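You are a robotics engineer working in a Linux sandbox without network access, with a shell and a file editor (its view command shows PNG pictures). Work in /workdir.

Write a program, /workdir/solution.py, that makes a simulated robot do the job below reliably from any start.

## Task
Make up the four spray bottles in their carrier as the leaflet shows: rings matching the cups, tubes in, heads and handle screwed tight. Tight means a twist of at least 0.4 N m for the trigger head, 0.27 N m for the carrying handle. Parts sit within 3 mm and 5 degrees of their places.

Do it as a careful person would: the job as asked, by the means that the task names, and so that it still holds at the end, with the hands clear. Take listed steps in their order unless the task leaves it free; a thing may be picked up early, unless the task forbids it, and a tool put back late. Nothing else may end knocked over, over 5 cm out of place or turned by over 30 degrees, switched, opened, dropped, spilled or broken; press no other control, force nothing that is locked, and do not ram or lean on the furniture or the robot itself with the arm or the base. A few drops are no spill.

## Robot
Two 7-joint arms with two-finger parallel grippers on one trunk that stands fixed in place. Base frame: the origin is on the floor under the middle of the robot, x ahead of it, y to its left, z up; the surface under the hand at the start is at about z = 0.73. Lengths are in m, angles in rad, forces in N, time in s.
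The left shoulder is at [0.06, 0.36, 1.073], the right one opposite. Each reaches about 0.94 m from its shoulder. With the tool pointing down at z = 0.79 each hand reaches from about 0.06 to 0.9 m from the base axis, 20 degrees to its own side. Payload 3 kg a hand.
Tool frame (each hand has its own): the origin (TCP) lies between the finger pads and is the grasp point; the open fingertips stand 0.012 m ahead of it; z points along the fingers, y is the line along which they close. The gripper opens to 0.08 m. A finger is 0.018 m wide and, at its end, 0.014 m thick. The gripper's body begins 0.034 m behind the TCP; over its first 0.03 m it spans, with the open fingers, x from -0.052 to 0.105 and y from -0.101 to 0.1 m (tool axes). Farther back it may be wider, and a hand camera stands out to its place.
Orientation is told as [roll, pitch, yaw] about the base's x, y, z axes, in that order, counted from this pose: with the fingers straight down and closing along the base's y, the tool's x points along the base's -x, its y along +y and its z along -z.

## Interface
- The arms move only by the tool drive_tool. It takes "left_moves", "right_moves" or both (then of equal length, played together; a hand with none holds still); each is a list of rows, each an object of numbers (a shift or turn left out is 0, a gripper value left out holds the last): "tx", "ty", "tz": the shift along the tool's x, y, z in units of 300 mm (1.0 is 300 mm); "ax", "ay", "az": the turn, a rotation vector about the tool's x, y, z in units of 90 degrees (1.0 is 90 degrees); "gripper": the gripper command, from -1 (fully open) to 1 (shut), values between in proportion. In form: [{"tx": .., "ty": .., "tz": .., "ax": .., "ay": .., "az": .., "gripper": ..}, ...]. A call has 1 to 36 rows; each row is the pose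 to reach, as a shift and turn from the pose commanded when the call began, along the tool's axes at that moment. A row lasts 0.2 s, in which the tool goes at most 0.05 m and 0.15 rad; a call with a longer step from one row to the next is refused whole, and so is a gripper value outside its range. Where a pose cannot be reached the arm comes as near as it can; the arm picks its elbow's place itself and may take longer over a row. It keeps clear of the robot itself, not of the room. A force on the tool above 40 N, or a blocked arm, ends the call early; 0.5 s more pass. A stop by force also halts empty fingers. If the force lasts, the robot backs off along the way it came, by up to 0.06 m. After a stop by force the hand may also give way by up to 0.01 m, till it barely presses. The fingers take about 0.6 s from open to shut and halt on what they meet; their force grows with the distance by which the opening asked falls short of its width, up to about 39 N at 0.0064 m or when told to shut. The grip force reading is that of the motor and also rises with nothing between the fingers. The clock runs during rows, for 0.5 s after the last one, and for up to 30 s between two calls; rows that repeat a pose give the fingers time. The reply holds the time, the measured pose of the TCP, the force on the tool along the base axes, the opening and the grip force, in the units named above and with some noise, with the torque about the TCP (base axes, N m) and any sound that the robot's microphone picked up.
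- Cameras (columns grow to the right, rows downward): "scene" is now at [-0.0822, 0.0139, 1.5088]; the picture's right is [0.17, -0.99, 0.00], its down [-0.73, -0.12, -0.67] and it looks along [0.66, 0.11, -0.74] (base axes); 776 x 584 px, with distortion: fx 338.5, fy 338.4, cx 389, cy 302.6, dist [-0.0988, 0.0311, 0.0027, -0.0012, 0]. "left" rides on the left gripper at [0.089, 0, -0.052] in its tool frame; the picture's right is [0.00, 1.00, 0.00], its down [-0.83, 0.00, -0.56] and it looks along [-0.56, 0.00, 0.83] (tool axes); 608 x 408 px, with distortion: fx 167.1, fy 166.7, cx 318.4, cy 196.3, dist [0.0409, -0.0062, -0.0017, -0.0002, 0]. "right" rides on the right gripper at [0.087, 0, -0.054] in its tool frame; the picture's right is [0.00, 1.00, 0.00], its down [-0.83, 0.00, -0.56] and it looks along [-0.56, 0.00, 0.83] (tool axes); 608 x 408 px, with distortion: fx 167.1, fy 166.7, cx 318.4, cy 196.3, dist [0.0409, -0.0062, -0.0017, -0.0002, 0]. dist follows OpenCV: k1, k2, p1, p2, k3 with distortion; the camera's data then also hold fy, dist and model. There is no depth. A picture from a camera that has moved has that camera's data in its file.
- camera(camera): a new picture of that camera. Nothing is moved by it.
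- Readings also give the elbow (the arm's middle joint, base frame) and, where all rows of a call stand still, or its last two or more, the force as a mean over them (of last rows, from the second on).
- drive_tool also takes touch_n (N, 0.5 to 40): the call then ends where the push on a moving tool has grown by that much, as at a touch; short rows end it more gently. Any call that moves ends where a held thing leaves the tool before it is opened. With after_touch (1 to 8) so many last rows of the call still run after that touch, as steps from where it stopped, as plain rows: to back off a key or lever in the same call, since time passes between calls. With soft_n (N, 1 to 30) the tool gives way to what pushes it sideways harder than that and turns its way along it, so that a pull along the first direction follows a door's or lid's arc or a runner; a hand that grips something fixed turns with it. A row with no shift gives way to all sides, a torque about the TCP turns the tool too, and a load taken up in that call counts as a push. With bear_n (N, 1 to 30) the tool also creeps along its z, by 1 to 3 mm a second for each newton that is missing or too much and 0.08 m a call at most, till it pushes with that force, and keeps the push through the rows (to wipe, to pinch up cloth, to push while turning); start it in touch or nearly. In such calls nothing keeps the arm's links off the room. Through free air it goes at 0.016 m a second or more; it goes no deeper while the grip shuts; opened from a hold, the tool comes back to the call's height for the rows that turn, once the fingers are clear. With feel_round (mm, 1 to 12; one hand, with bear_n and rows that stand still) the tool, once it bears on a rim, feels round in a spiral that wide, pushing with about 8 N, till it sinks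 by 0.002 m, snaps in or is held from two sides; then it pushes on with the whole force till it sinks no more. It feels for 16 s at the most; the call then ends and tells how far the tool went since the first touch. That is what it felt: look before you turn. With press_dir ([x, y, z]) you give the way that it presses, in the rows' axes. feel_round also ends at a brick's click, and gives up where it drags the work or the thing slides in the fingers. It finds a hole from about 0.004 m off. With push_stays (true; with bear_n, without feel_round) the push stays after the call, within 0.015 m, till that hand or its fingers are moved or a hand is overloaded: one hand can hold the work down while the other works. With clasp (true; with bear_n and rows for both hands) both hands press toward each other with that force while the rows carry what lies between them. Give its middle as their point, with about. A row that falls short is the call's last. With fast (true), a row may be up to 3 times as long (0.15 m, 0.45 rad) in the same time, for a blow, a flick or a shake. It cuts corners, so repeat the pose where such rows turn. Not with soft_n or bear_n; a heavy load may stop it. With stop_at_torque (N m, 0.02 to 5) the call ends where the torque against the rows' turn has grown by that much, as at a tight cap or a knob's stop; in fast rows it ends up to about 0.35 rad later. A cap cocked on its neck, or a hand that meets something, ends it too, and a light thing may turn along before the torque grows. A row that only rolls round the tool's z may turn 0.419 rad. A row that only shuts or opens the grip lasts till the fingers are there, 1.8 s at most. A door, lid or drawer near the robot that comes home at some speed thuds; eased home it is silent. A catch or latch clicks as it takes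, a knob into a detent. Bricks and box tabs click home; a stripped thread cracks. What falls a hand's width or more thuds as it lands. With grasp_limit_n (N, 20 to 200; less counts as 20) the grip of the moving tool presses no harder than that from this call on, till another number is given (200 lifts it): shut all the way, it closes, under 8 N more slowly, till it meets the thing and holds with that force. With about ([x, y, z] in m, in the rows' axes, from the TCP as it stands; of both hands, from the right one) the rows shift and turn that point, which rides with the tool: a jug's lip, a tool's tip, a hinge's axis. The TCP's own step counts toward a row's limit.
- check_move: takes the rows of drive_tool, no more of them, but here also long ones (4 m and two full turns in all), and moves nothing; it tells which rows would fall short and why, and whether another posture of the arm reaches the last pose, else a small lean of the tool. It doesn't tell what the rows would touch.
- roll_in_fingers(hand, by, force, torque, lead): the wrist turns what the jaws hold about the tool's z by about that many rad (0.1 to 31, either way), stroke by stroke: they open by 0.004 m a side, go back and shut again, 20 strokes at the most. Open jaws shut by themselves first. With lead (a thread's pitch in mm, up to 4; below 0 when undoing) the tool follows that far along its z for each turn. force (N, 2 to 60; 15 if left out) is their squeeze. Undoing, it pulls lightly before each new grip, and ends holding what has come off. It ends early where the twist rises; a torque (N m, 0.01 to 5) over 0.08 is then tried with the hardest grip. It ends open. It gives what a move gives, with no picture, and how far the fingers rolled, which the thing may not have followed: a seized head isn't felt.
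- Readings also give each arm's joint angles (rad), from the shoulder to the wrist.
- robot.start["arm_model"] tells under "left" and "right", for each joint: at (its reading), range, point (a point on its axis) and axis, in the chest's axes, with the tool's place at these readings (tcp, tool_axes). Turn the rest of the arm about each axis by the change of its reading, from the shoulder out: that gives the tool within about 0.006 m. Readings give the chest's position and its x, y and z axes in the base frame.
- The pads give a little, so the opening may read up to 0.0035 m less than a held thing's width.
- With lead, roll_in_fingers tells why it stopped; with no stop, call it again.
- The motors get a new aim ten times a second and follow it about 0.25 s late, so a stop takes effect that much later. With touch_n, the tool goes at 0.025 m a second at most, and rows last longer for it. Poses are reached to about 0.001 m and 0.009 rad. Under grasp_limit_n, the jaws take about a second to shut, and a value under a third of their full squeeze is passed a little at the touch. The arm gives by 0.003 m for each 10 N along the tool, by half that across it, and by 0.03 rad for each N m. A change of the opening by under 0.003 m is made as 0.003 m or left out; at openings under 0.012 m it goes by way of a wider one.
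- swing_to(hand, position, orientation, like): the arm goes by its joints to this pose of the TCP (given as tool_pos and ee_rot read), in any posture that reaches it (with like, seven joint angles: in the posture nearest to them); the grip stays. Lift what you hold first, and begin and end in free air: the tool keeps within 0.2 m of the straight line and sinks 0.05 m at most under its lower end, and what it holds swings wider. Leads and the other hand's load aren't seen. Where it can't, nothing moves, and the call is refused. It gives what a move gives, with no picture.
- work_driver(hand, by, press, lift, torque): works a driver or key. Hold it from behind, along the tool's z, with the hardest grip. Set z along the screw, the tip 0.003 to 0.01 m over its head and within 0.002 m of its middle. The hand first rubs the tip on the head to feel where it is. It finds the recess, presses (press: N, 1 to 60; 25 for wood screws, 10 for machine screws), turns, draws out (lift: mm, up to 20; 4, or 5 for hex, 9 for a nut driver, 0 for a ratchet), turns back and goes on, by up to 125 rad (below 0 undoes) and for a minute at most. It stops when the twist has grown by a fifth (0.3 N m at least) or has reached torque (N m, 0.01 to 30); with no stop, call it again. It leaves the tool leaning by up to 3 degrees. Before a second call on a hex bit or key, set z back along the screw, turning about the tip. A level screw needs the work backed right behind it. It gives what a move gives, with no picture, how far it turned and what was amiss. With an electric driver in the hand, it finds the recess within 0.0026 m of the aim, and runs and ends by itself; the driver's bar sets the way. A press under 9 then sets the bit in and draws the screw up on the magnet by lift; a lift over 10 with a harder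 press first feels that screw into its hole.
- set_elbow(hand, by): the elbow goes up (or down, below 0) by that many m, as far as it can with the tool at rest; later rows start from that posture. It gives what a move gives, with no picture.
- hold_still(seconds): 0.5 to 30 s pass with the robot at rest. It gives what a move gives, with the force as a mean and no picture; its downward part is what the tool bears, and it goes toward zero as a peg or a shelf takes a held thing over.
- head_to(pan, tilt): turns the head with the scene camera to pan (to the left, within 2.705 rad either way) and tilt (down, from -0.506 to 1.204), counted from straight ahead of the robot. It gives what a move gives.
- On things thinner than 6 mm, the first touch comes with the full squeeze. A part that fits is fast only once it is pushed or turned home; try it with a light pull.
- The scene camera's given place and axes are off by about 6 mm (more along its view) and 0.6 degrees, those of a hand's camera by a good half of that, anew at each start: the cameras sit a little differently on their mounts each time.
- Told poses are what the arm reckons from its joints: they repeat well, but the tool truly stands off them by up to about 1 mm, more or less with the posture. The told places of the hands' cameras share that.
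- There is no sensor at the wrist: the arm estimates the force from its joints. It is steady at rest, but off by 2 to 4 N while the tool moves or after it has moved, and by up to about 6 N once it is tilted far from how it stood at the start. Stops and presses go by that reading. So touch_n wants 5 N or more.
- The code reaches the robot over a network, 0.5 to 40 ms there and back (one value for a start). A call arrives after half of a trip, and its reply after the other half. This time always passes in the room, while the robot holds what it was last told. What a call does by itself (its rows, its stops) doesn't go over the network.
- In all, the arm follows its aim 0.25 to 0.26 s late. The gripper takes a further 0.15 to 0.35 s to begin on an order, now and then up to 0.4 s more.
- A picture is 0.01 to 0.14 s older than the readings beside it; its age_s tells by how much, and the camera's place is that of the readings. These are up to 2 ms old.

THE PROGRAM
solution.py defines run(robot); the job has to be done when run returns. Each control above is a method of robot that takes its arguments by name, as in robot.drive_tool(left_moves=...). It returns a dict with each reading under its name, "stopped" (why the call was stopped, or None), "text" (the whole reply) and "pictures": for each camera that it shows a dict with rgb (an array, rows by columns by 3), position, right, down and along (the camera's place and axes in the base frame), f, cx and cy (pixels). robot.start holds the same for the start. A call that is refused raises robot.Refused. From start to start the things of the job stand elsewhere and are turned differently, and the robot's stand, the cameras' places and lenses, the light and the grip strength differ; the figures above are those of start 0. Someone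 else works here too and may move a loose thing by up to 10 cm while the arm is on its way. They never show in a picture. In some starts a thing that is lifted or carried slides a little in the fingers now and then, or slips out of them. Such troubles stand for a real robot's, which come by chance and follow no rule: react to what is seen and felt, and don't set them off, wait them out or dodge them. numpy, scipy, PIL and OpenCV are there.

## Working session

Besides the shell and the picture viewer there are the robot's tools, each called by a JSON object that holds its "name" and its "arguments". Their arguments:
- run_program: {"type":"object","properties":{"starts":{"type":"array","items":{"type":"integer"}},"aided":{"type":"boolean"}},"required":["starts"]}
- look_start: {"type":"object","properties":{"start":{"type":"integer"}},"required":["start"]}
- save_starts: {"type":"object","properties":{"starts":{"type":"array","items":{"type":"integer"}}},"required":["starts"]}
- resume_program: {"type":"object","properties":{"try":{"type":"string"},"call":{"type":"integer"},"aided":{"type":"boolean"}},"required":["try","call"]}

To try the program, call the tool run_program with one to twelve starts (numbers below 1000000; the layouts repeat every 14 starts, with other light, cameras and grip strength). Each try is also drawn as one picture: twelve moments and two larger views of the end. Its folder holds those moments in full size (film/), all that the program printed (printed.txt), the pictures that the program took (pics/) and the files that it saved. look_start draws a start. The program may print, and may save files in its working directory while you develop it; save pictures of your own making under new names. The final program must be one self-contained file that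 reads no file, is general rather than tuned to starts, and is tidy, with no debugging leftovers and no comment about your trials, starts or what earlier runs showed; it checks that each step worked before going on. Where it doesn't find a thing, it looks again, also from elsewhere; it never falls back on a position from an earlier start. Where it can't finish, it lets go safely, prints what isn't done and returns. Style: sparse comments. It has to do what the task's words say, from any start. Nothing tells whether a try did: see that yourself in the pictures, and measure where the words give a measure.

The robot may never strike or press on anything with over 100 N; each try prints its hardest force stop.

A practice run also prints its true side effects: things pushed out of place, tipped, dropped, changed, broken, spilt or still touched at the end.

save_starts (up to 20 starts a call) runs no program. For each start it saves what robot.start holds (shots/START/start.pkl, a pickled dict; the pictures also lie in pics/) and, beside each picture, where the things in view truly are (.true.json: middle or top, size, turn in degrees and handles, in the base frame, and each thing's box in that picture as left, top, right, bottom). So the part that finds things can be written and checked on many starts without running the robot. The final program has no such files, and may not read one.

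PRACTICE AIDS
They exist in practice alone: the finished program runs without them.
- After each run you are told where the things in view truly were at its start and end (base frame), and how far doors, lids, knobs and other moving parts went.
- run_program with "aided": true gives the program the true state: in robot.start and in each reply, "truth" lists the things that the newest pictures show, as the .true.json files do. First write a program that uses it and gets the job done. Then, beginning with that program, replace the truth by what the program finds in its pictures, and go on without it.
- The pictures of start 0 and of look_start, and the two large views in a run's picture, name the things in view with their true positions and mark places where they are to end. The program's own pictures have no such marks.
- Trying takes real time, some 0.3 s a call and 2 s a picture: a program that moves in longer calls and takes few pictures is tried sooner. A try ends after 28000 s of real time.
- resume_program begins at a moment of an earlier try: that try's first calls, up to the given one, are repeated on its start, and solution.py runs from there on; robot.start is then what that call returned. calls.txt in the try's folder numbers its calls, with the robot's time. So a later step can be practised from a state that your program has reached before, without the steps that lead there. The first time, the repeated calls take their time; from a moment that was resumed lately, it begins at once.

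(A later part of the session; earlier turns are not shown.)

```bash
cd /workdir/dev; cat p6_plan.py
```

```text
def pieces(gap, kind=None, hold=None):
    """What moves with the tool: each solid with its pose in the tool, its margin, and whether it may touch the work."""
    found = [(s, None, .004, False) for s in PALM] + [(s, None, .008, False) for s in WRIST]
    found += [(s, None, .002, True) for s in fingers(round(gap, 3))]
    return found + [(s, hold, .002, True) for s in (kind.solids if kind else [])]


class Room:
    """All that a hand may run into; work are the solids that its fingers and its load may touch."""
    FAR = .03

    def __init__(self, world, work=(), but=(), extra=()):
        def points(things):
            return np.vstack([np.zeros((0, 3))] + [pose(s.skin) for pose, solids in things for s in solids])

        def is_work(pose, solid):
            return any(solid in solids and norm(pose.p - p.p) < 1e-9 for p, solids in work)

        rest = points([(pose, [s for s in solids if not is_work(pose, s)]) for pose, solids in world.things(but) + list(extra)])
        self.world, self.points = world, np.vstack([rest, points(work)])
        self.foreign, self.tree = np.arange(len(self.points)) < len(rest), cKDTree(self.points)

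    def clearance(self, pose, body, chain=None, q=None, enough=-1.0):
        """The least room left beyond the margins, up to FAR; ends early once that is under enough."""
        least, wall = self.FAR, self.world.station.inv()
        if q is not None:
            middles, radii = chain.balls(q)
            room = np.minimum(self.tree.query(middles, distance_upper_bound=.15)[0], middles[:, 2] - BOARD_Z)
            least = min(least, (np.minimum(room, wall(middles)[:, 1] - DESK[1][0]) - radii).min() - .008)
        near = (self.points - pose.p) @ pose.R
        inside = np.einsum('ij,ij->i', near, near) < .34 ** 2
        near, foreign = near[inside], self.foreign[inside]
        for solid, place, margin, touches in body:
            if least < enough:
                break
            corners = (pose * place if place else pose)(solid.verts)
            if corners[:, 2].min() < BOARD_Z + .04 and not place:
                least = min(least, (corners[:, 2] - self.world.ground(corners, .003)).min() - (.001 if touches else margin))
            least = min(least, wall(corners)[:, 1].min() - DESK[1][0] - .015)
            points = place.inv()(near) if place else near
            reach = max(least, 0) + margin
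            close = np.all((points > solid.low - reach) & (points < solid.high + reach), 1) & (foreign | (not touches))
            if close.any():
                least = min(least, solid.distance(points[close]).min() - margin)
        return least


def backed(pose, by):
    return pose.shifted(-pose.z * by)


def tilt(pose):
    return angle(pose.z, -Z)


def room_along(hand, room, stops, q):
    """The least clearance at the (pose, body) stops, which lie near posture q; negative if one is out of reach."""
    qs, ok = hand.chain.solve([pose for pose, _ in stops], q, 8)
    if not ok.all() or np.isinf(hand.chain.strain(qs)).any():
        return -1.0
    least = room.FAR
    for (pose, body), q in zip(stops, qs):
        least = min(least, room.clearance(pose, body, hand.chain, q, 0.0))
        if least < 0:
            break
    return least


def cheapest(hand, room, poses, costs, stops, limit=np.inf, count=1):
    """The best of the poses as (cost, index, posture); stops(i) is what must be clear for each."""
    usable = [i for i, pose in enumerate(poses) if costs[i] < limit and pose.z[2] < .1
              and norm(pose.p - .207 * pose.z - hand.chain.shoulder) < .8]
    if not usable:
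        return []
    qs, strain = hand.chain.postures([poses[i] for i in usable])
    found, total = [], strain + [costs[i] + 2 * max(0, -hand.sign * poses[i].p[1]) for i in usable]
    for k in np.argsort(total):
        if total[k] >= (found[count - 1][0] if len(found) >= count else limit):
            break
        least = room_along(hand, room, stops(usable[k]), qs[k])
        if least >= 0:
            found.append((total[k] + .6 * np.exp(-least / .004), usable[k], qs[k]))
            found.sort(key=lambda f: f[0])
    return found[:count]


def route(hand, room, body, start, goal, floor):
    """Poses from one (pose, posture) to another, lifted over what is in the way, and the clearance at each; or None."""
    (a, qa), (b, qb), chain = start, goal, hand.chain
    n = int(max(norm(b.p - a.p) / .02, abs(qb - qa).max() / .12)) + 2
    share = np.linspace(0, 1, n + 1)[:, None]
    qs, ps = qa + share * (qb - qa), a.p + share * (b.p - a.p)
    Rs = chain.forward(qs)[1]
    Rs[0], Rs[-1] = a.R, b.R
    ends = [(end, min(room.clearance(end, body), .02)) for end in (a, b)]

    def wanted(pose):
        return min([.02] + [c - .001 + .25 * norm(pose.p - end.p) for end, c in ends])

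    def clear(pose):
        return room.clearance(pose, body, enough=wanted(pose)) >= wanted(pose)

    z = np.maximum(ps[:, 2], floor)
    for i in range(1, n):
        while not clear(Pose(level(ps[i], z[i]), Rs[i])):
            z[i] += .012
            if z[i] > 1.3:
                return None
    lifted = np.where(z > ps[:, 2], z, 0)
    z = np.maximum(z, np.max([lifted, np.roll(lifted, 1), np.roll(lifted, -1)], 0))
    z = np.maximum(z, np.minimum(np.maximum.accumulate(z), np.maximum.accumulate(z[::-1])[::-1]))
    corners = [(a, qa)] + [(Pose(level(p, h), R), q) for p, h, R, q in zip(ps, z, Rs, qs)] + [(b, qb)]
    path, seeds = [a], [qa]
    for (p0, _), (p1, q) in zip(corners, corners[1:]):
        steps = int(np.ceil(max(norm(p1.p - p0.p) / .025, abs(p1.R - p0.R).max() / .3) - 1e-6))
        path += [p0.toward(p1, (k + 1) / steps) for k in range(steps)]
        seeds += [q] * steps
    qs, ok = chain.solve(path, np.array(seeds))
    if not ok[1:].all() or np.isinf(chain.strain(qs[1:])).any() or abs(np.diff(qs, axis=0)).max() > .7:
        return None
    rooms = [room.clearance(pose, body, chain, q) for pose, q in zip(path, qs)]
    if all(c >= min(wanted(pose) - .002, .002) for pose, c in zip(path[1:], rooms[1:])):
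        return path, rooms


def routes(hand, room, body, start, goal, floor):
    """The direct route, high if it can be, then some by way of other places."""
    yield from (route(hand, room, body, start, goal, z) for z in sorted({floor, 0}, reverse=True))
    (a, qa), (b, qb) = start, goal
    nearer = [p + reach * unit(flat(hand.chain.shoulder - p)) + Z * up
              for reach, up in ((.1, .05), (.2, .12)) for p in ((a.p + b.p) / 2, a.p, b.p)]
    for p in nearer + [vec(.42, .3 * hand.sign, 1.15)]:
        for share in (1, .5, 0):
            seed = qa + share * (qb - qa)
            via = Pose(p, hand.chain.forward(seed[None])[1][0])
            q, ok = hand.chain.solve([via], seed, 20)
            if ok[0] and room.clearance(via, body, hand.chain, q[0]) > .008:
                first = route(hand, room, body, start, (via, q[0]), 0)
                second = first and route(hand, room, body, (via, q[0]), goal, 0)
                yield second and (first[0] + second[0][1:], first[1] + second[1][1:])


def arm_things(hand, pose, q, gap):
    """One arm, as something for the other to keep clear of."""
    return [(pose, PALM + WRIST + fingers(round(gap, 3)))] + [(Pose(c), ball(r + .01)) for c, r in zip(*hand.chain.balls(q))]


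STAND_OFF, LOOK_BACK = .06, .03
LIFTS = {TUBE: .075, HANDLE: .05}


class Seat:
    """Where a part is to go, how far above that it enters, and what it touches there. A round seat takes it at any turn."""

    def __init__(self, pose, entry, work=(), round_=True, marks=()):
        self.pose, self.entry, self.hover = pose, entry, entry + .012
        self.work, self.round, self.marks = list(work), round_, list(marks)

    def stops(self, tool, kind, hold, opening):
        empty, laden, above = pieces(opening), pieces(opening, kind, hold), tool.shifted(Z * self.hover)
        return [(tool, laden), (above, laden), (backed(above, LOOK_BACK), laden), (backed(tool, .03), empty), (backed(tool, STAND_OFF), empty)]


class Pick:
    def __init__(self, cost, hand, part, grip, variant, q):
        self.cost, self.hand, self.part, self.grip, self.variant, self.q = cost, hand, part, grip, variant, q

    @property
    def tool(self):
        return self.part.pose * self.variant


def lift_of(part):
    return LIFTS.get(part.kind, .03) if part.upright else .03


def approach(pose, grip, lift):
    body = pieces(grip.opening)
    return [(p, body) for p in (pose, backed(pose, grip.stand_off / 2), backed(pose, grip.stand_off), pose.shifted(Z * lift))]


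def plan_picks(hand, part, grip, room, limit=np.inf, count=1, lift=None):
    poses, lift = [part.pose * variant for variant in grip.variants], lift_of(part) if lift is None else lift
    costs = [grip.cost + tilt(pose) if tilt(pose) < 1.0 or part.upright else np.inf for pose in poses]
    return [Pick(cost, hand, part, grip, grip.variants[i], q)
            for cost, i, q in cheapest(hand, room, poses, costs, lambda i: approach(poses[i], grip, lift), limit, count)]


def plan_place(hand, kind, hold, opening, seat, room, limit=np.inf):
    """The best tool pose for putting a held part on the seat, as (cost, pose, posture)."""
    poses = [(seat.pose * hold.inv()).turned(Z * yaw, seat.pose.p) for yaw in np.arange(0, 360 if seat.round else 1, 15) * DEG]
    costs = [.6 * tilt(pose) for pose in poses]
    if kind is HANDLE:
        around = [part.thing for part in room.world.parts if part.kind is not HANDLE]
        costs = [cost + hidden(pose(LENS.p), seat.pose(circle(.012, 0, 8)), around).mean() for cost, pose in zip(costs, poses)]
    found = cheapest(hand, room, poses, costs, lambda i: seat.stops(poses[i], kind, hold, opening), limit)
    return found and (found[0][0], poses[found[0][1]], found[0][2])


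def plan_transfer(world, hands, parts, seat, barred=()):
    """The easiest pick from which one of the parts can go straight to the seat, or None."""
    best, limit, places = None, np.inf, {}
    there = Room(world, seat.work, but=parts if len(parts) == 1 else ())
    rooms = [Room(world, [part.thing]) for part in parts]
    for grip in sorted(GRIPS[parts[0].kind], key=lambda g: g.cost + abs(g.lean) * DEG):
        least = .6 * tilt(seat.pose * grip.pose)
        for hand in hands:
            for part, here in zip(parts, rooms):
                if grip.cost + least >= limit or (part, hand, grip) in barred or not places.get((hand, grip), True):
                    continue
                for pick in plan_picks(hand, part, grip, here, limit - least):
                    if (hand, grip) not in places:
                        places[hand, grip] = plan_place(hand, part.kind, grip.pose.inv(), grip.opening, seat, there, limit)
                    if places[hand, grip] and pick.cost + places[hand, grip][0] < limit:
                        best, limit = pick, pick.cost + places[hand, grip][0]
    return best


def free_spots(world, room):
    """Places on the board, far apart, with the most room around them first."""
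    spots = world.station(grid(np.arange(-.15, .06, .02), np.arange(-.34, .35, .02), 0).reshape(-1, 3))
    standing = room.points[room.points[:, 2] > BOARD_Z + .002]
    low, high = (cKDTree(standing[standing[:, 2] > BOARD_Z + z, :2]).query(spots[:, :2])[0] for z in (0, .04))
    found = []
    for i in np.argsort(-np.minimum(low, .09) - .5 * np.minimum(high, .15) + .1 * np.maximum(0, .42 - spots[:, 0])):
        if all(norm(spots[i] - spot) > .07 for spot in found):
            found.append(spots[i])
    return found[:6]


def plan_shift(world, hands, part, seat, barred=()):
    """A pick, and a place to lay the part from where it can go to the seat, or None."""
    kind, here = part.kind, Room(world, [part.thing])
    room, there = Room(world, but=[part]), Room(world, seat.work, but=[part])
    picks = sorted((pick for hand in hands for grip in GRIPS[kind] + MAKESHIFT.get(kind, []) if (part, hand, grip) not in barred
                    for pick in plan_picks(hand, part, grip, here)), key=lambda pick: pick.cost)[:8]
    fitting = {hand: [grip for grip in GRIPS[kind] if picks and grip.cost == 0
                      and plan_place(hand, kind, grip.pose.inv(), grip.opening, seat, there)] for hand in hands}
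    for spot in free_spots(world, room):
        rests, onward = [rest.shifted(spot) for rest in kind.rests if rest.z[2] < .7 or kind not in (HEAD, TUBE, HANDLE)], {}
        for hand in hands:
            options = [(rest, grip, rest * variant) for rest in rests for grip in fitting[hand] for variant in grip.variants[::2]
                       if (rest.R @ variant.z)[2] < -.94]
            poses = [pose for _, _, pose in options]
            for cost, i, _ in cheapest(hand, room, poses, list(map(tilt, poses)), lambda i: approach(poses[i], options[i][1], .03), count=14):
                onward[options[i][0]] = min(cost, onward.get(options[i][0], np.inf))
        plans = []
        for pick in picks:
            options = [(Seat(rest, .01, round_=False), cost, variant) for rest, cost in onward.items() for variant in pick.grip.variants]
            poses = [place.pose * variant for place, _, variant in options]
            costs = [pick.cost + cost + tilt(pose) for (_, cost, _), pose in zip(options, poses)]
            for cost, i, _ in cheapest(pick.hand, room, poses, costs, lambda i: options[i][0].stops(
                    poses[i], kind, options[i][2].inv(), pick.grip.opening), min([np.inf] + [plan[0] for plan in plans])):
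                plans.append((cost, pick, Seat(poses[i] * pick.grip.pose.inv(), .01, round_=False)))
        if plans:
            return min(plans, key=lambda plan: plan[0])[1:]


SWEEP = 10 * DEG


def sweep(hand, room, tool, q, body, axis):
    """The postures, by whole steps of turn about the upright through axis, to which the tool can go from here."""
    found = {0: q}
    for way in (1, -1):
        for step in range(way, 34 * way, way):
            pose = tool.turned(Z * step * SWEEP, axis)
            q, ok = hand.chain.solve([pose], found[step - way], 6)
            if not ok[0] or hand.chain.strain(q[0]) > 1.8 or room.clearance(pose, body, hand.chain, q[0], 0) < 0:
                break
            found[step] = q[0]
    return found


def plan_turns(world, hand, part, grips, barred=()):
    """The picks by which a standing part can be turned, each with its sweep."""
    here, around, found = Room(world, [part.thing]), Room(world, world.under(part), but=[part]), []
    for grip in sorted(grips, key=lambda g: tilt(g.pose)):
        if tilt(grip.pose) > .01 and any(len(steps) > 22 for _, steps in found):
            break
        for pick in [] if (part, hand, grip) in barred else plan_picks(hand, part, grip, here, lift=0):
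            found.append((pick, sweep(hand, around, pick.tool, pick.q, pieces(grip.opening, part.kind, grip.pose.inv()), part.pose.p)))
    return found


TWIST = 25 * DEG


def plan_tightening(world, hands, bottle, head):
    """Yields ways to tighten a head: a pick that steadies the bottle, and one on the head as it then has to stand."""
    bottle.pose = Pose(bottle.pose.p, world.station.R)
    room, side = Room(world, [bottle.thing], but=[head]), np.sign(world.station.inv()(head.pose.p)[1])
    holders = [pick for hand in hands for grip in STEADYING for pick in plan_picks(hand, bottle, grip, room, lift=0)]
    stands = [Part(HEAD, Pose(head.pose.p, R)) for R in all_round(UPRIGHT, 36)]
    skins = np.array([stand.pose(HEAD.skin[::4]) for stand in stands])
    for holder in sorted(holders, key=lambda pick: pick.cost - .4 * pick.hand.sign * (side - pick.tool.z[1])):
        other, = (hand for hand in hands if hand is not holder.hand)
        back = backed(holder.tool, holder.grip.stand_off)
        way_in = [holder.tool] + [back.shifted(Z * up) for up in np.arange(0, .13, .02)]
        gaps = np.min([solid.distance(pose.inv()(skins.reshape(-1, 3))).reshape(len(stands), -1).min(1)
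                       for pose in way_in for solid in PALM + fingers(holder.grip.opening)], 0)
        free = [stand for i, stand in enumerate(stands) if gaps[np.arange(i - 3, i + 1)].min() > .005]
        beside, found = Room(world, world.under(head), [head], arm_things(holder.hand, holder.tool, holder.q, .053)), []
        for grip in sorted(FLATS, key=lambda g: abs(g.lean)):
            poses, laden = [stand.pose * grip.pose for stand in free], pieces(grip.opening, HEAD, grip.pose.inv())
            for cost, i, q in cheapest(other, beside, poses, [.5 * tilt(grip.pose)] * len(poses), lambda i: [
                    (poses[i].turned(-Z * TWIST, head.pose.p), laden)] + approach(poses[i], grip, 0),
                    min([np.inf] + [pick.cost for pick in found])):
                found.append(Pick(cost, other, free[i], grip, grip.pose, q))
        if found:
            yield holder, found[-1]
```

```bash
cd /workdir/dev; cat p7_rig.py
```

```text
class Trouble(Exception):
    """Something went otherwise than planned."""


def eye_at(eye, yaw, pitch=0):
    R = rot(Z * yaw * DEG) @ rot(Y * pitch * DEG) @ DOWN
    return Pose(eye - R @ LENS.p, R)


def creep(start, goal, step):
    n = int(norm(goal.p - start.p) / step) + 1
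    return [start.toward(goal, (i + 1) / n) for i in range(n)]


def arc(pose, axis, start, end, step=.13, pitch=0.0):
    """Poses turned about the upright through axis, following a thread of that pitch."""
    return [pose.turned(Z * a, axis).shifted(Z * pitch * (a - start) / (2 * np.pi))
            for a in np.linspace(start, end, int(abs(end - start) / step) + 2)[1:]]


SET = [(HANDLE, 1), (TUBE, 4), (HEAD, 4)] + [(ring, 1) for ring in RINGS.values()] + [(BOTTLE, 4)]
OUTLOOKS = {'left': [(-.15, .22), (.05, .28), (0, .5)], 'right': [(-.15, -.03), (-.15, -.3), (.02, -.28)]}


class Rig:
    """Both hands and the cameras, with what is known of the place."""

    def __init__(self, robot):
        self.link = Link(robot)
        self.hands = [Hand(self.link, side) for side in SIDES]
        self.world, self.mount, self.cast, self.surveys = None, np.zeros(6), np.ones(3), 0

    def other(self, hand):
        return self.hands[hand is self.hands[0]]

    def room(self, hand, work=(), but=()):
        other = self.other(hand)
        return Room(self.world, work, but, arm_things(other, other.pose, other.joints, other.gap))

    def check(self, hand, stopped, doing):
        """Raises Trouble if the held part is gone or the move was stopped."""
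        if hand.load and (hand.gap < hand.taken.grip.width - .004 or 'left the tool' in (stopped or '')):
            log('SLIP', hand.load.kind.name, hand.pose.p, hand.gap, stopped)
            name, hand.load = hand.load.kind.name, None
            raise Trouble(f'the {name} slipped out of the fingers')
        if stopped:
            raise Trouble(f'{doing}: {stopped}')

    def line(self, hand, goal, within=.0015, pace=.5, **options):
        self.check(hand, hand.line(goal, within, pace, **options), f'moving the {hand.side} hand')

    def travel(self, hand, goal, seed, gap=None, work=(), alone=True):
        """Takes the hand to a pose near the posture seed, clear of all that is known."""
        if alone:
            self.park(self.other(hand))
        room, q = self.room(hand, work), hand.chain.solve([goal], seed)[0][0]
        body = pieces(hand.gap, hand.load.kind, hand.hold) if hand.load else pieces(max(hand.gap, gap or 0))
        loose = [part for part in self.world.parts if part.state == 'loose' and part.upright and part.kind is BOTTLE]
        floor = BOARD_Z + .19 if loose and not hand.load and norm(flat(goal.p - hand.pose.p)) > .04 else 0
        for path, rooms in filter(None, routes(hand, room, body, (hand.pose, hand.joints), (goal, q), floor)):
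            if hand.reaches(path[1:]):
                ways = unit(np.diff([pose.p for pose in path], axis=0))
                bends = np.r_[1, np.sum(ways[1:] * ways[:-1], 1), 1] < .7
                pace = np.clip(np.array(rooms) / .03, .3, .75 if hand.load else 1) * np.where(bends, .6, 1)
                self.check(hand, hand.drive(eased(path, np.minimum(pace[1:], pace[:-1])), gap), f'moving the {hand.side} hand')
                return hand.off(goal) > .004 and self.line(hand, goal)
        raise Trouble(f'the {hand.side} hand finds no way')

    def park(self, hand):
        if hand.off(hand.rest) > .02:
            self.travel(hand, hand.rest, hand.chain.postures([hand.rest])[0][0], alone=False)

    def look(self, hand):
        return self.world.prepare(hand.look())

    def scene(self):
        return View(self.link.picture('scene'), self.mount, cast=self.cast)

    def look_at(self, hand, point, height, back=.12, yaw=0):
        """A view down on the point, or None if the hand can't get there."""
        options = [(turn, pitch, nearer) for turn in (0, 30, -30, 60, -60) for pitch in (10, -5, -20) for nearer in (0, .08, .16)]
        poses = [eye_at(point + Z * height - heading((yaw + turn) * DEG) * (back + nearer), yaw + turn, pitch) for turn, pitch, nearer in options]
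        costs = [(abs(turn) + abs(pitch - 10)) * DEG / 2 + 4 * nearer for turn, pitch, nearer in options]
        for _, i, q in cheapest(hand, Room(self.world), poses, costs, lambda i: [(poses[i], pieces(WIDEST + .02))], count=2):
            try:
                self.travel(hand, poses[i], q, WIDEST)
                return self.look(hand)
            except Trouble:
                pass

    def find_bearings(self):
        """Finds the carrier and the leaflet, and how the cameras sit on their mounts."""
        for hand in self.hands:
            hand.line(Pose(level(hand.pose.p, max(1.15, hand.pose.p[2])), DOWN), .01, gap=WIDEST)
            hand.line(hand.rest, .01)
        for pan, down in ((0, .85), (.25, .8), (-.25, .8), (0, 1.0)):
            self.link.call('head_to', pan=pan, tilt=down)
            scene = self.scene()
            self.world = find_carrier(scene)
            if self.world:
                break
        else:
            raise Trouble('the carrier is not to be seen')
        world, stations, views = self.world, [], []
        self.cast = world.cast(scene)
        scene.balance(self.cast)
        for hand in self.hands:
            middle, shots = world.station.p, []
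            self.line(hand, Pose(level(middle - .05 * X, 1.1), DOWN), .01, 1)
            for eye, yaw in (((-.03, -.08, .26), 70), ((-.03, .08, .26), -70), ((-.08, 0, .25), 0)):
                self.line(hand, eye_at(middle + eye, yaw), .01, 1)
                shots.insert(0, hand.look())
            hand.cast = world.cast(shots[0])
            for view in shots:
                view.balance(hand.cast)
            hand.mount, world.station, agreement = calibrate_hand(world, shots, hand.pose, hand.gap)
            log('calibrated', hand.side, hand.mount, world.station.p, agreement)
            if agreement < .4:
                raise Trouble('the cups are not where they seemed to be')
            stations, views = stations + [world.station], views + shots
            self.line(hand, Pose(level(middle - .05 * X, 1.1), DOWN), .01, 1)
            self.line(hand, hand.rest, .01, 1)
        world.station = stations[0].toward(stations[1], .5)
        world.station.p[2] = BOARD_Z
        self.mount = calibrate_scene(world, scene)
        world.leaflet = find_leaflet(world, [scene] + views)
        world.parts = [Part(kind, world.station * Pose(place), 'home') for kind, place in HOMES]

    def survey(self):
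        """Finds anew all parts that are not yet fitted, each time from somewhat other places."""
        world, views = self.world, []
        height, yaw = ((.36, 0), (.34, 35), (.34, -35))[self.surveys % 3]
        self.surveys += 1
        for hand in self.hands:
            views += [self.look_at(hand, world.station([x, y, 0]), height, yaw=yaw) for x, y in OUTLOOKS[hand.side]]
            self.park(hand)
        views = [world.prepare(self.scene())] + [view for view in views if view]
        world.parts = [part for part in world.parts if part.state == 'fitted']
        for kind, place in HOMES:
            if world.count(kind) < dict(SET)[kind]:
                homes = [Part(kind, world.station * Pose(place, R), 'home') for R in all_round(UPRIGHT, 4 if kind is HANDLE else 1, np.pi)]
                part = homes[0]
                part.pose, agreement = max((refine(world, home, views, .003) for home in homes), key=lambda found: found[1])
                log('home', kind.name, part.pose.p, agreement)
                if agreement > .35:
                    world.parts.append(part)
        search = Search(world, views)
        for kind, count in SET:
            while world.count(kind) < count:
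                _, part, score, agreement = search.best(kind)
                log('found', kind.name, part.middle, part.pose.z, score, agreement)
                if score < .35 or agreement < .3:
                    break
                world.parts.append(part)
                search.cover(*part.thing)

    def confirm(self, hand, part):
        """Looks at a part from where the hand is, and corrects its pose."""
        pose, agreement = refine(self.world, part, [self.look(hand)], .004, (10, 7, 5, 3, 2, 1.5))
        log('confirm', part.kind.name, pose(part.kind.middle), pose(part.kind.middle) - part.middle, rotvec(pose.R @ part.pose.R.T) / DEG, agreement)
        if agreement < .3:
            raise Trouble(f'the {part.kind.name} is not where it was')
        part.pose = pose

    def close_on(self, pick, look=True, alone=True):
        """Brings the fingers round a part and shuts them."""
        hand, part, grip = pick.hand, pick.part, pick.grip
        self.travel(hand, backed(pick.tool, grip.stand_off), pick.q, grip.opening, alone=alone)
        if look:
            before = pick.tool
            self.confirm(hand, part)
            if norm(pick.tool.p - before.p) > .005:
                self.line(hand, backed(pick.tool, grip.stand_off))
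                self.confirm(hand, part)
            least = room_along(hand, Room(self.world, [part.thing]), approach(pick.tool, grip, 0), pick.q)
            log('room', least, hand.joints, pick.q)
            if least < -.002:
                raise Trouble(f'the {part.kind.name} lies otherwise than it seemed')
        if abs(hand.gap - grip.opening) > .003:
            hand.grip(grip.opening)
        self.line(hand, backed(pick.tool, min(.03, grip.stand_off)), .001)
        hand.taken = pick
        stopped = hand.line(pick.tool, .001, .12, touch_n=8)
        log('at grip', part.kind.name, hand.pose.p - pick.tool.p, stopped)
        if stopped and hand.off(pick.tool) > .003:
            raise Trouble(f'the fingers met something on their way to the {part.kind.name}')
        gap = hand.grip(0)
        log('gap', gap, grip.width)
        if abs(gap - grip.width) > .003:
            raise Trouble(f'the fingers did not close on the {part.kind.name} as expected')

    def pick_up(self, pick):
        hand, part = pick.hand, pick.part
        self.close_on(pick)
        self.world.parts.remove(part)
        hand.load, hand.hold = part, pick.grip.pose.inv()
        self.line(hand, hand.pose.shifted(Z * lift_of(part)), .005, .3)

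    def release(self, hand, by=None):
        """Opens the fingers, and backs them out the way they came."""
        grip, hand.taken, hand.load = hand.taken.grip, None, None
        hand.grip(grip.opening)
        self.line(hand, backed(hand.pose, by or grip.stand_off), .005, .3)

    def hover(self, hand, seat):
        """Carries the held part to where the camera sees both it and the seat; gives the tool's pose for the seat."""
        plan = plan_place(hand, hand.load.kind, hand.hold, hand.taken.grip.opening, seat, self.room(hand, seat.work))
        if not plan:
            raise Trouble(f'the {hand.load.kind.name} can not be put in place as it is held')
        self.travel(hand, backed(plan[1].shifted(Z * seat.hover), LOOK_BACK), plan[2])
        return plan[1]

    def lay_down(self, hand, seat):
        """Lowers the held part till it touches, and lets go."""
        part, tool = hand.load, self.hover(hand, seat)
        self.line(hand, tool.shifted(Z * seat.hover), .001)
        self.check(hand, None, hand.drive(creep(hand.pose, tool.shifted(-Z * .003), .002), touch_n=6))
        part.pose, part.state = seat.pose, 'loose'
        self.world.parts.append(part)
        self.release(hand)

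    def sight(self, hand, seat, tool):
        """Sees how the part lies in the fingers and where the seat is; gives the tool's pose that brings them together."""
        view, kind = self.look(hand), hand.load.kind
        hold, agreement = refine_hold(view, hand.pose, kind, hand.hold)
        log('hold', kind.name, (hold.p - hand.hold.p), rotvec(hold.R @ hand.hold.R.T) / DEG, agreement)
        if agreement > .3:
            hand.hold = hold
        others = [part.thing for part in self.world.parts if part.kind is not BOTTLE and all(part.pose is not pose for pose, _ in seat.marks)]
        shift, agreement = refine_marks(view, seat.marks, others + [(hand.pose * hand.hold, kind.solids)])
        log('marks', shift, agreement)
        R = tool.R @ hand.hold.R
        return Pose(seat.pose.p + flat(shift) * (agreement > .25), align(R[:, 2], Z) @ R) * hand.hold.inv()

    def insert(self, hand, seat, tool):
        """Lowers the held part into the seat by touch; tells whether it went all the way."""
        start = tool.shifted(Z * (seat.entry + .004))
        self.line(hand, start, .0006, .3)
        entered, nearly = tool.shifted(Z * (seat.entry - .004)), tool.shifted(Z * min(.004, seat.entry - .004))
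        rows = creep(start, entered, .002) + creep(entered, nearly, .005) + creep(nearly, tool.shifted(-Z * .005), .0015)
        stopped = hand.drive(rows, touch_n=7)
        left = hand.pose.p[2] - tool.p[2]
        log('insert', left, hand.pose.p - tool.p, hand.read('ft_force'), stopped)
        self.check(hand, stopped if 'left the tool' in (stopped or '') else None, '')
        if left > .0028:
            self.line(hand, Pose(level(hand.pose.p, start.p[2]), hand.pose.R), .005, .3)
        return left <= .0028

    def put(self, hand, seat):
        """Sets the held part on the seat, looking again and feeling round where it doesn't go in; keeps hold of it."""
        for reach in (0, .002, .0035):
            for _ in range(3):
                planned = self.hover(hand, seat)
                tool = self.sight(hand, seat, planned)
                if norm(tool.p - planned.p) < .006 and norm(rotvec(tool.R @ planned.R.T)) < 4 * DEG:
                    break
            self.line(hand, tool.shifted(Z * seat.hover), .005, .3)
            for offset in [0 * X] + list(circle(reach, 0, 6) if reach else []):
                if self.insert(hand, seat, tool.shifted(offset)):
                    pose = hand.pose * hand.hold
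                    hand.load.pose = Pose(level(pose.p, seat.pose.p[2]), align(pose.z, Z) @ pose.R)
                    hand.load.state = 'fitted'
                    self.world.parts.append(hand.load)
                    part, hand.load = hand.load, None
                    return part
            self.line(hand, tool.shifted(Z * seat.hover), .005, .3)
        raise Trouble(f'the {hand.load.kind.name} does not go into its place')

    def clear_hands(self):
        """Lays down or lets go of whatever the hands have."""
        for hand in self.hands:
            if hand.load:
                part = hand.load
                self.lay_down(hand, Seat(hand.taken.tool * hand.taken.grip.pose.inv(), lift_of(part) - .012,
                                         [(self.world.station, RACK)], False))
            elif hand.taken:
                self.release(hand)
```

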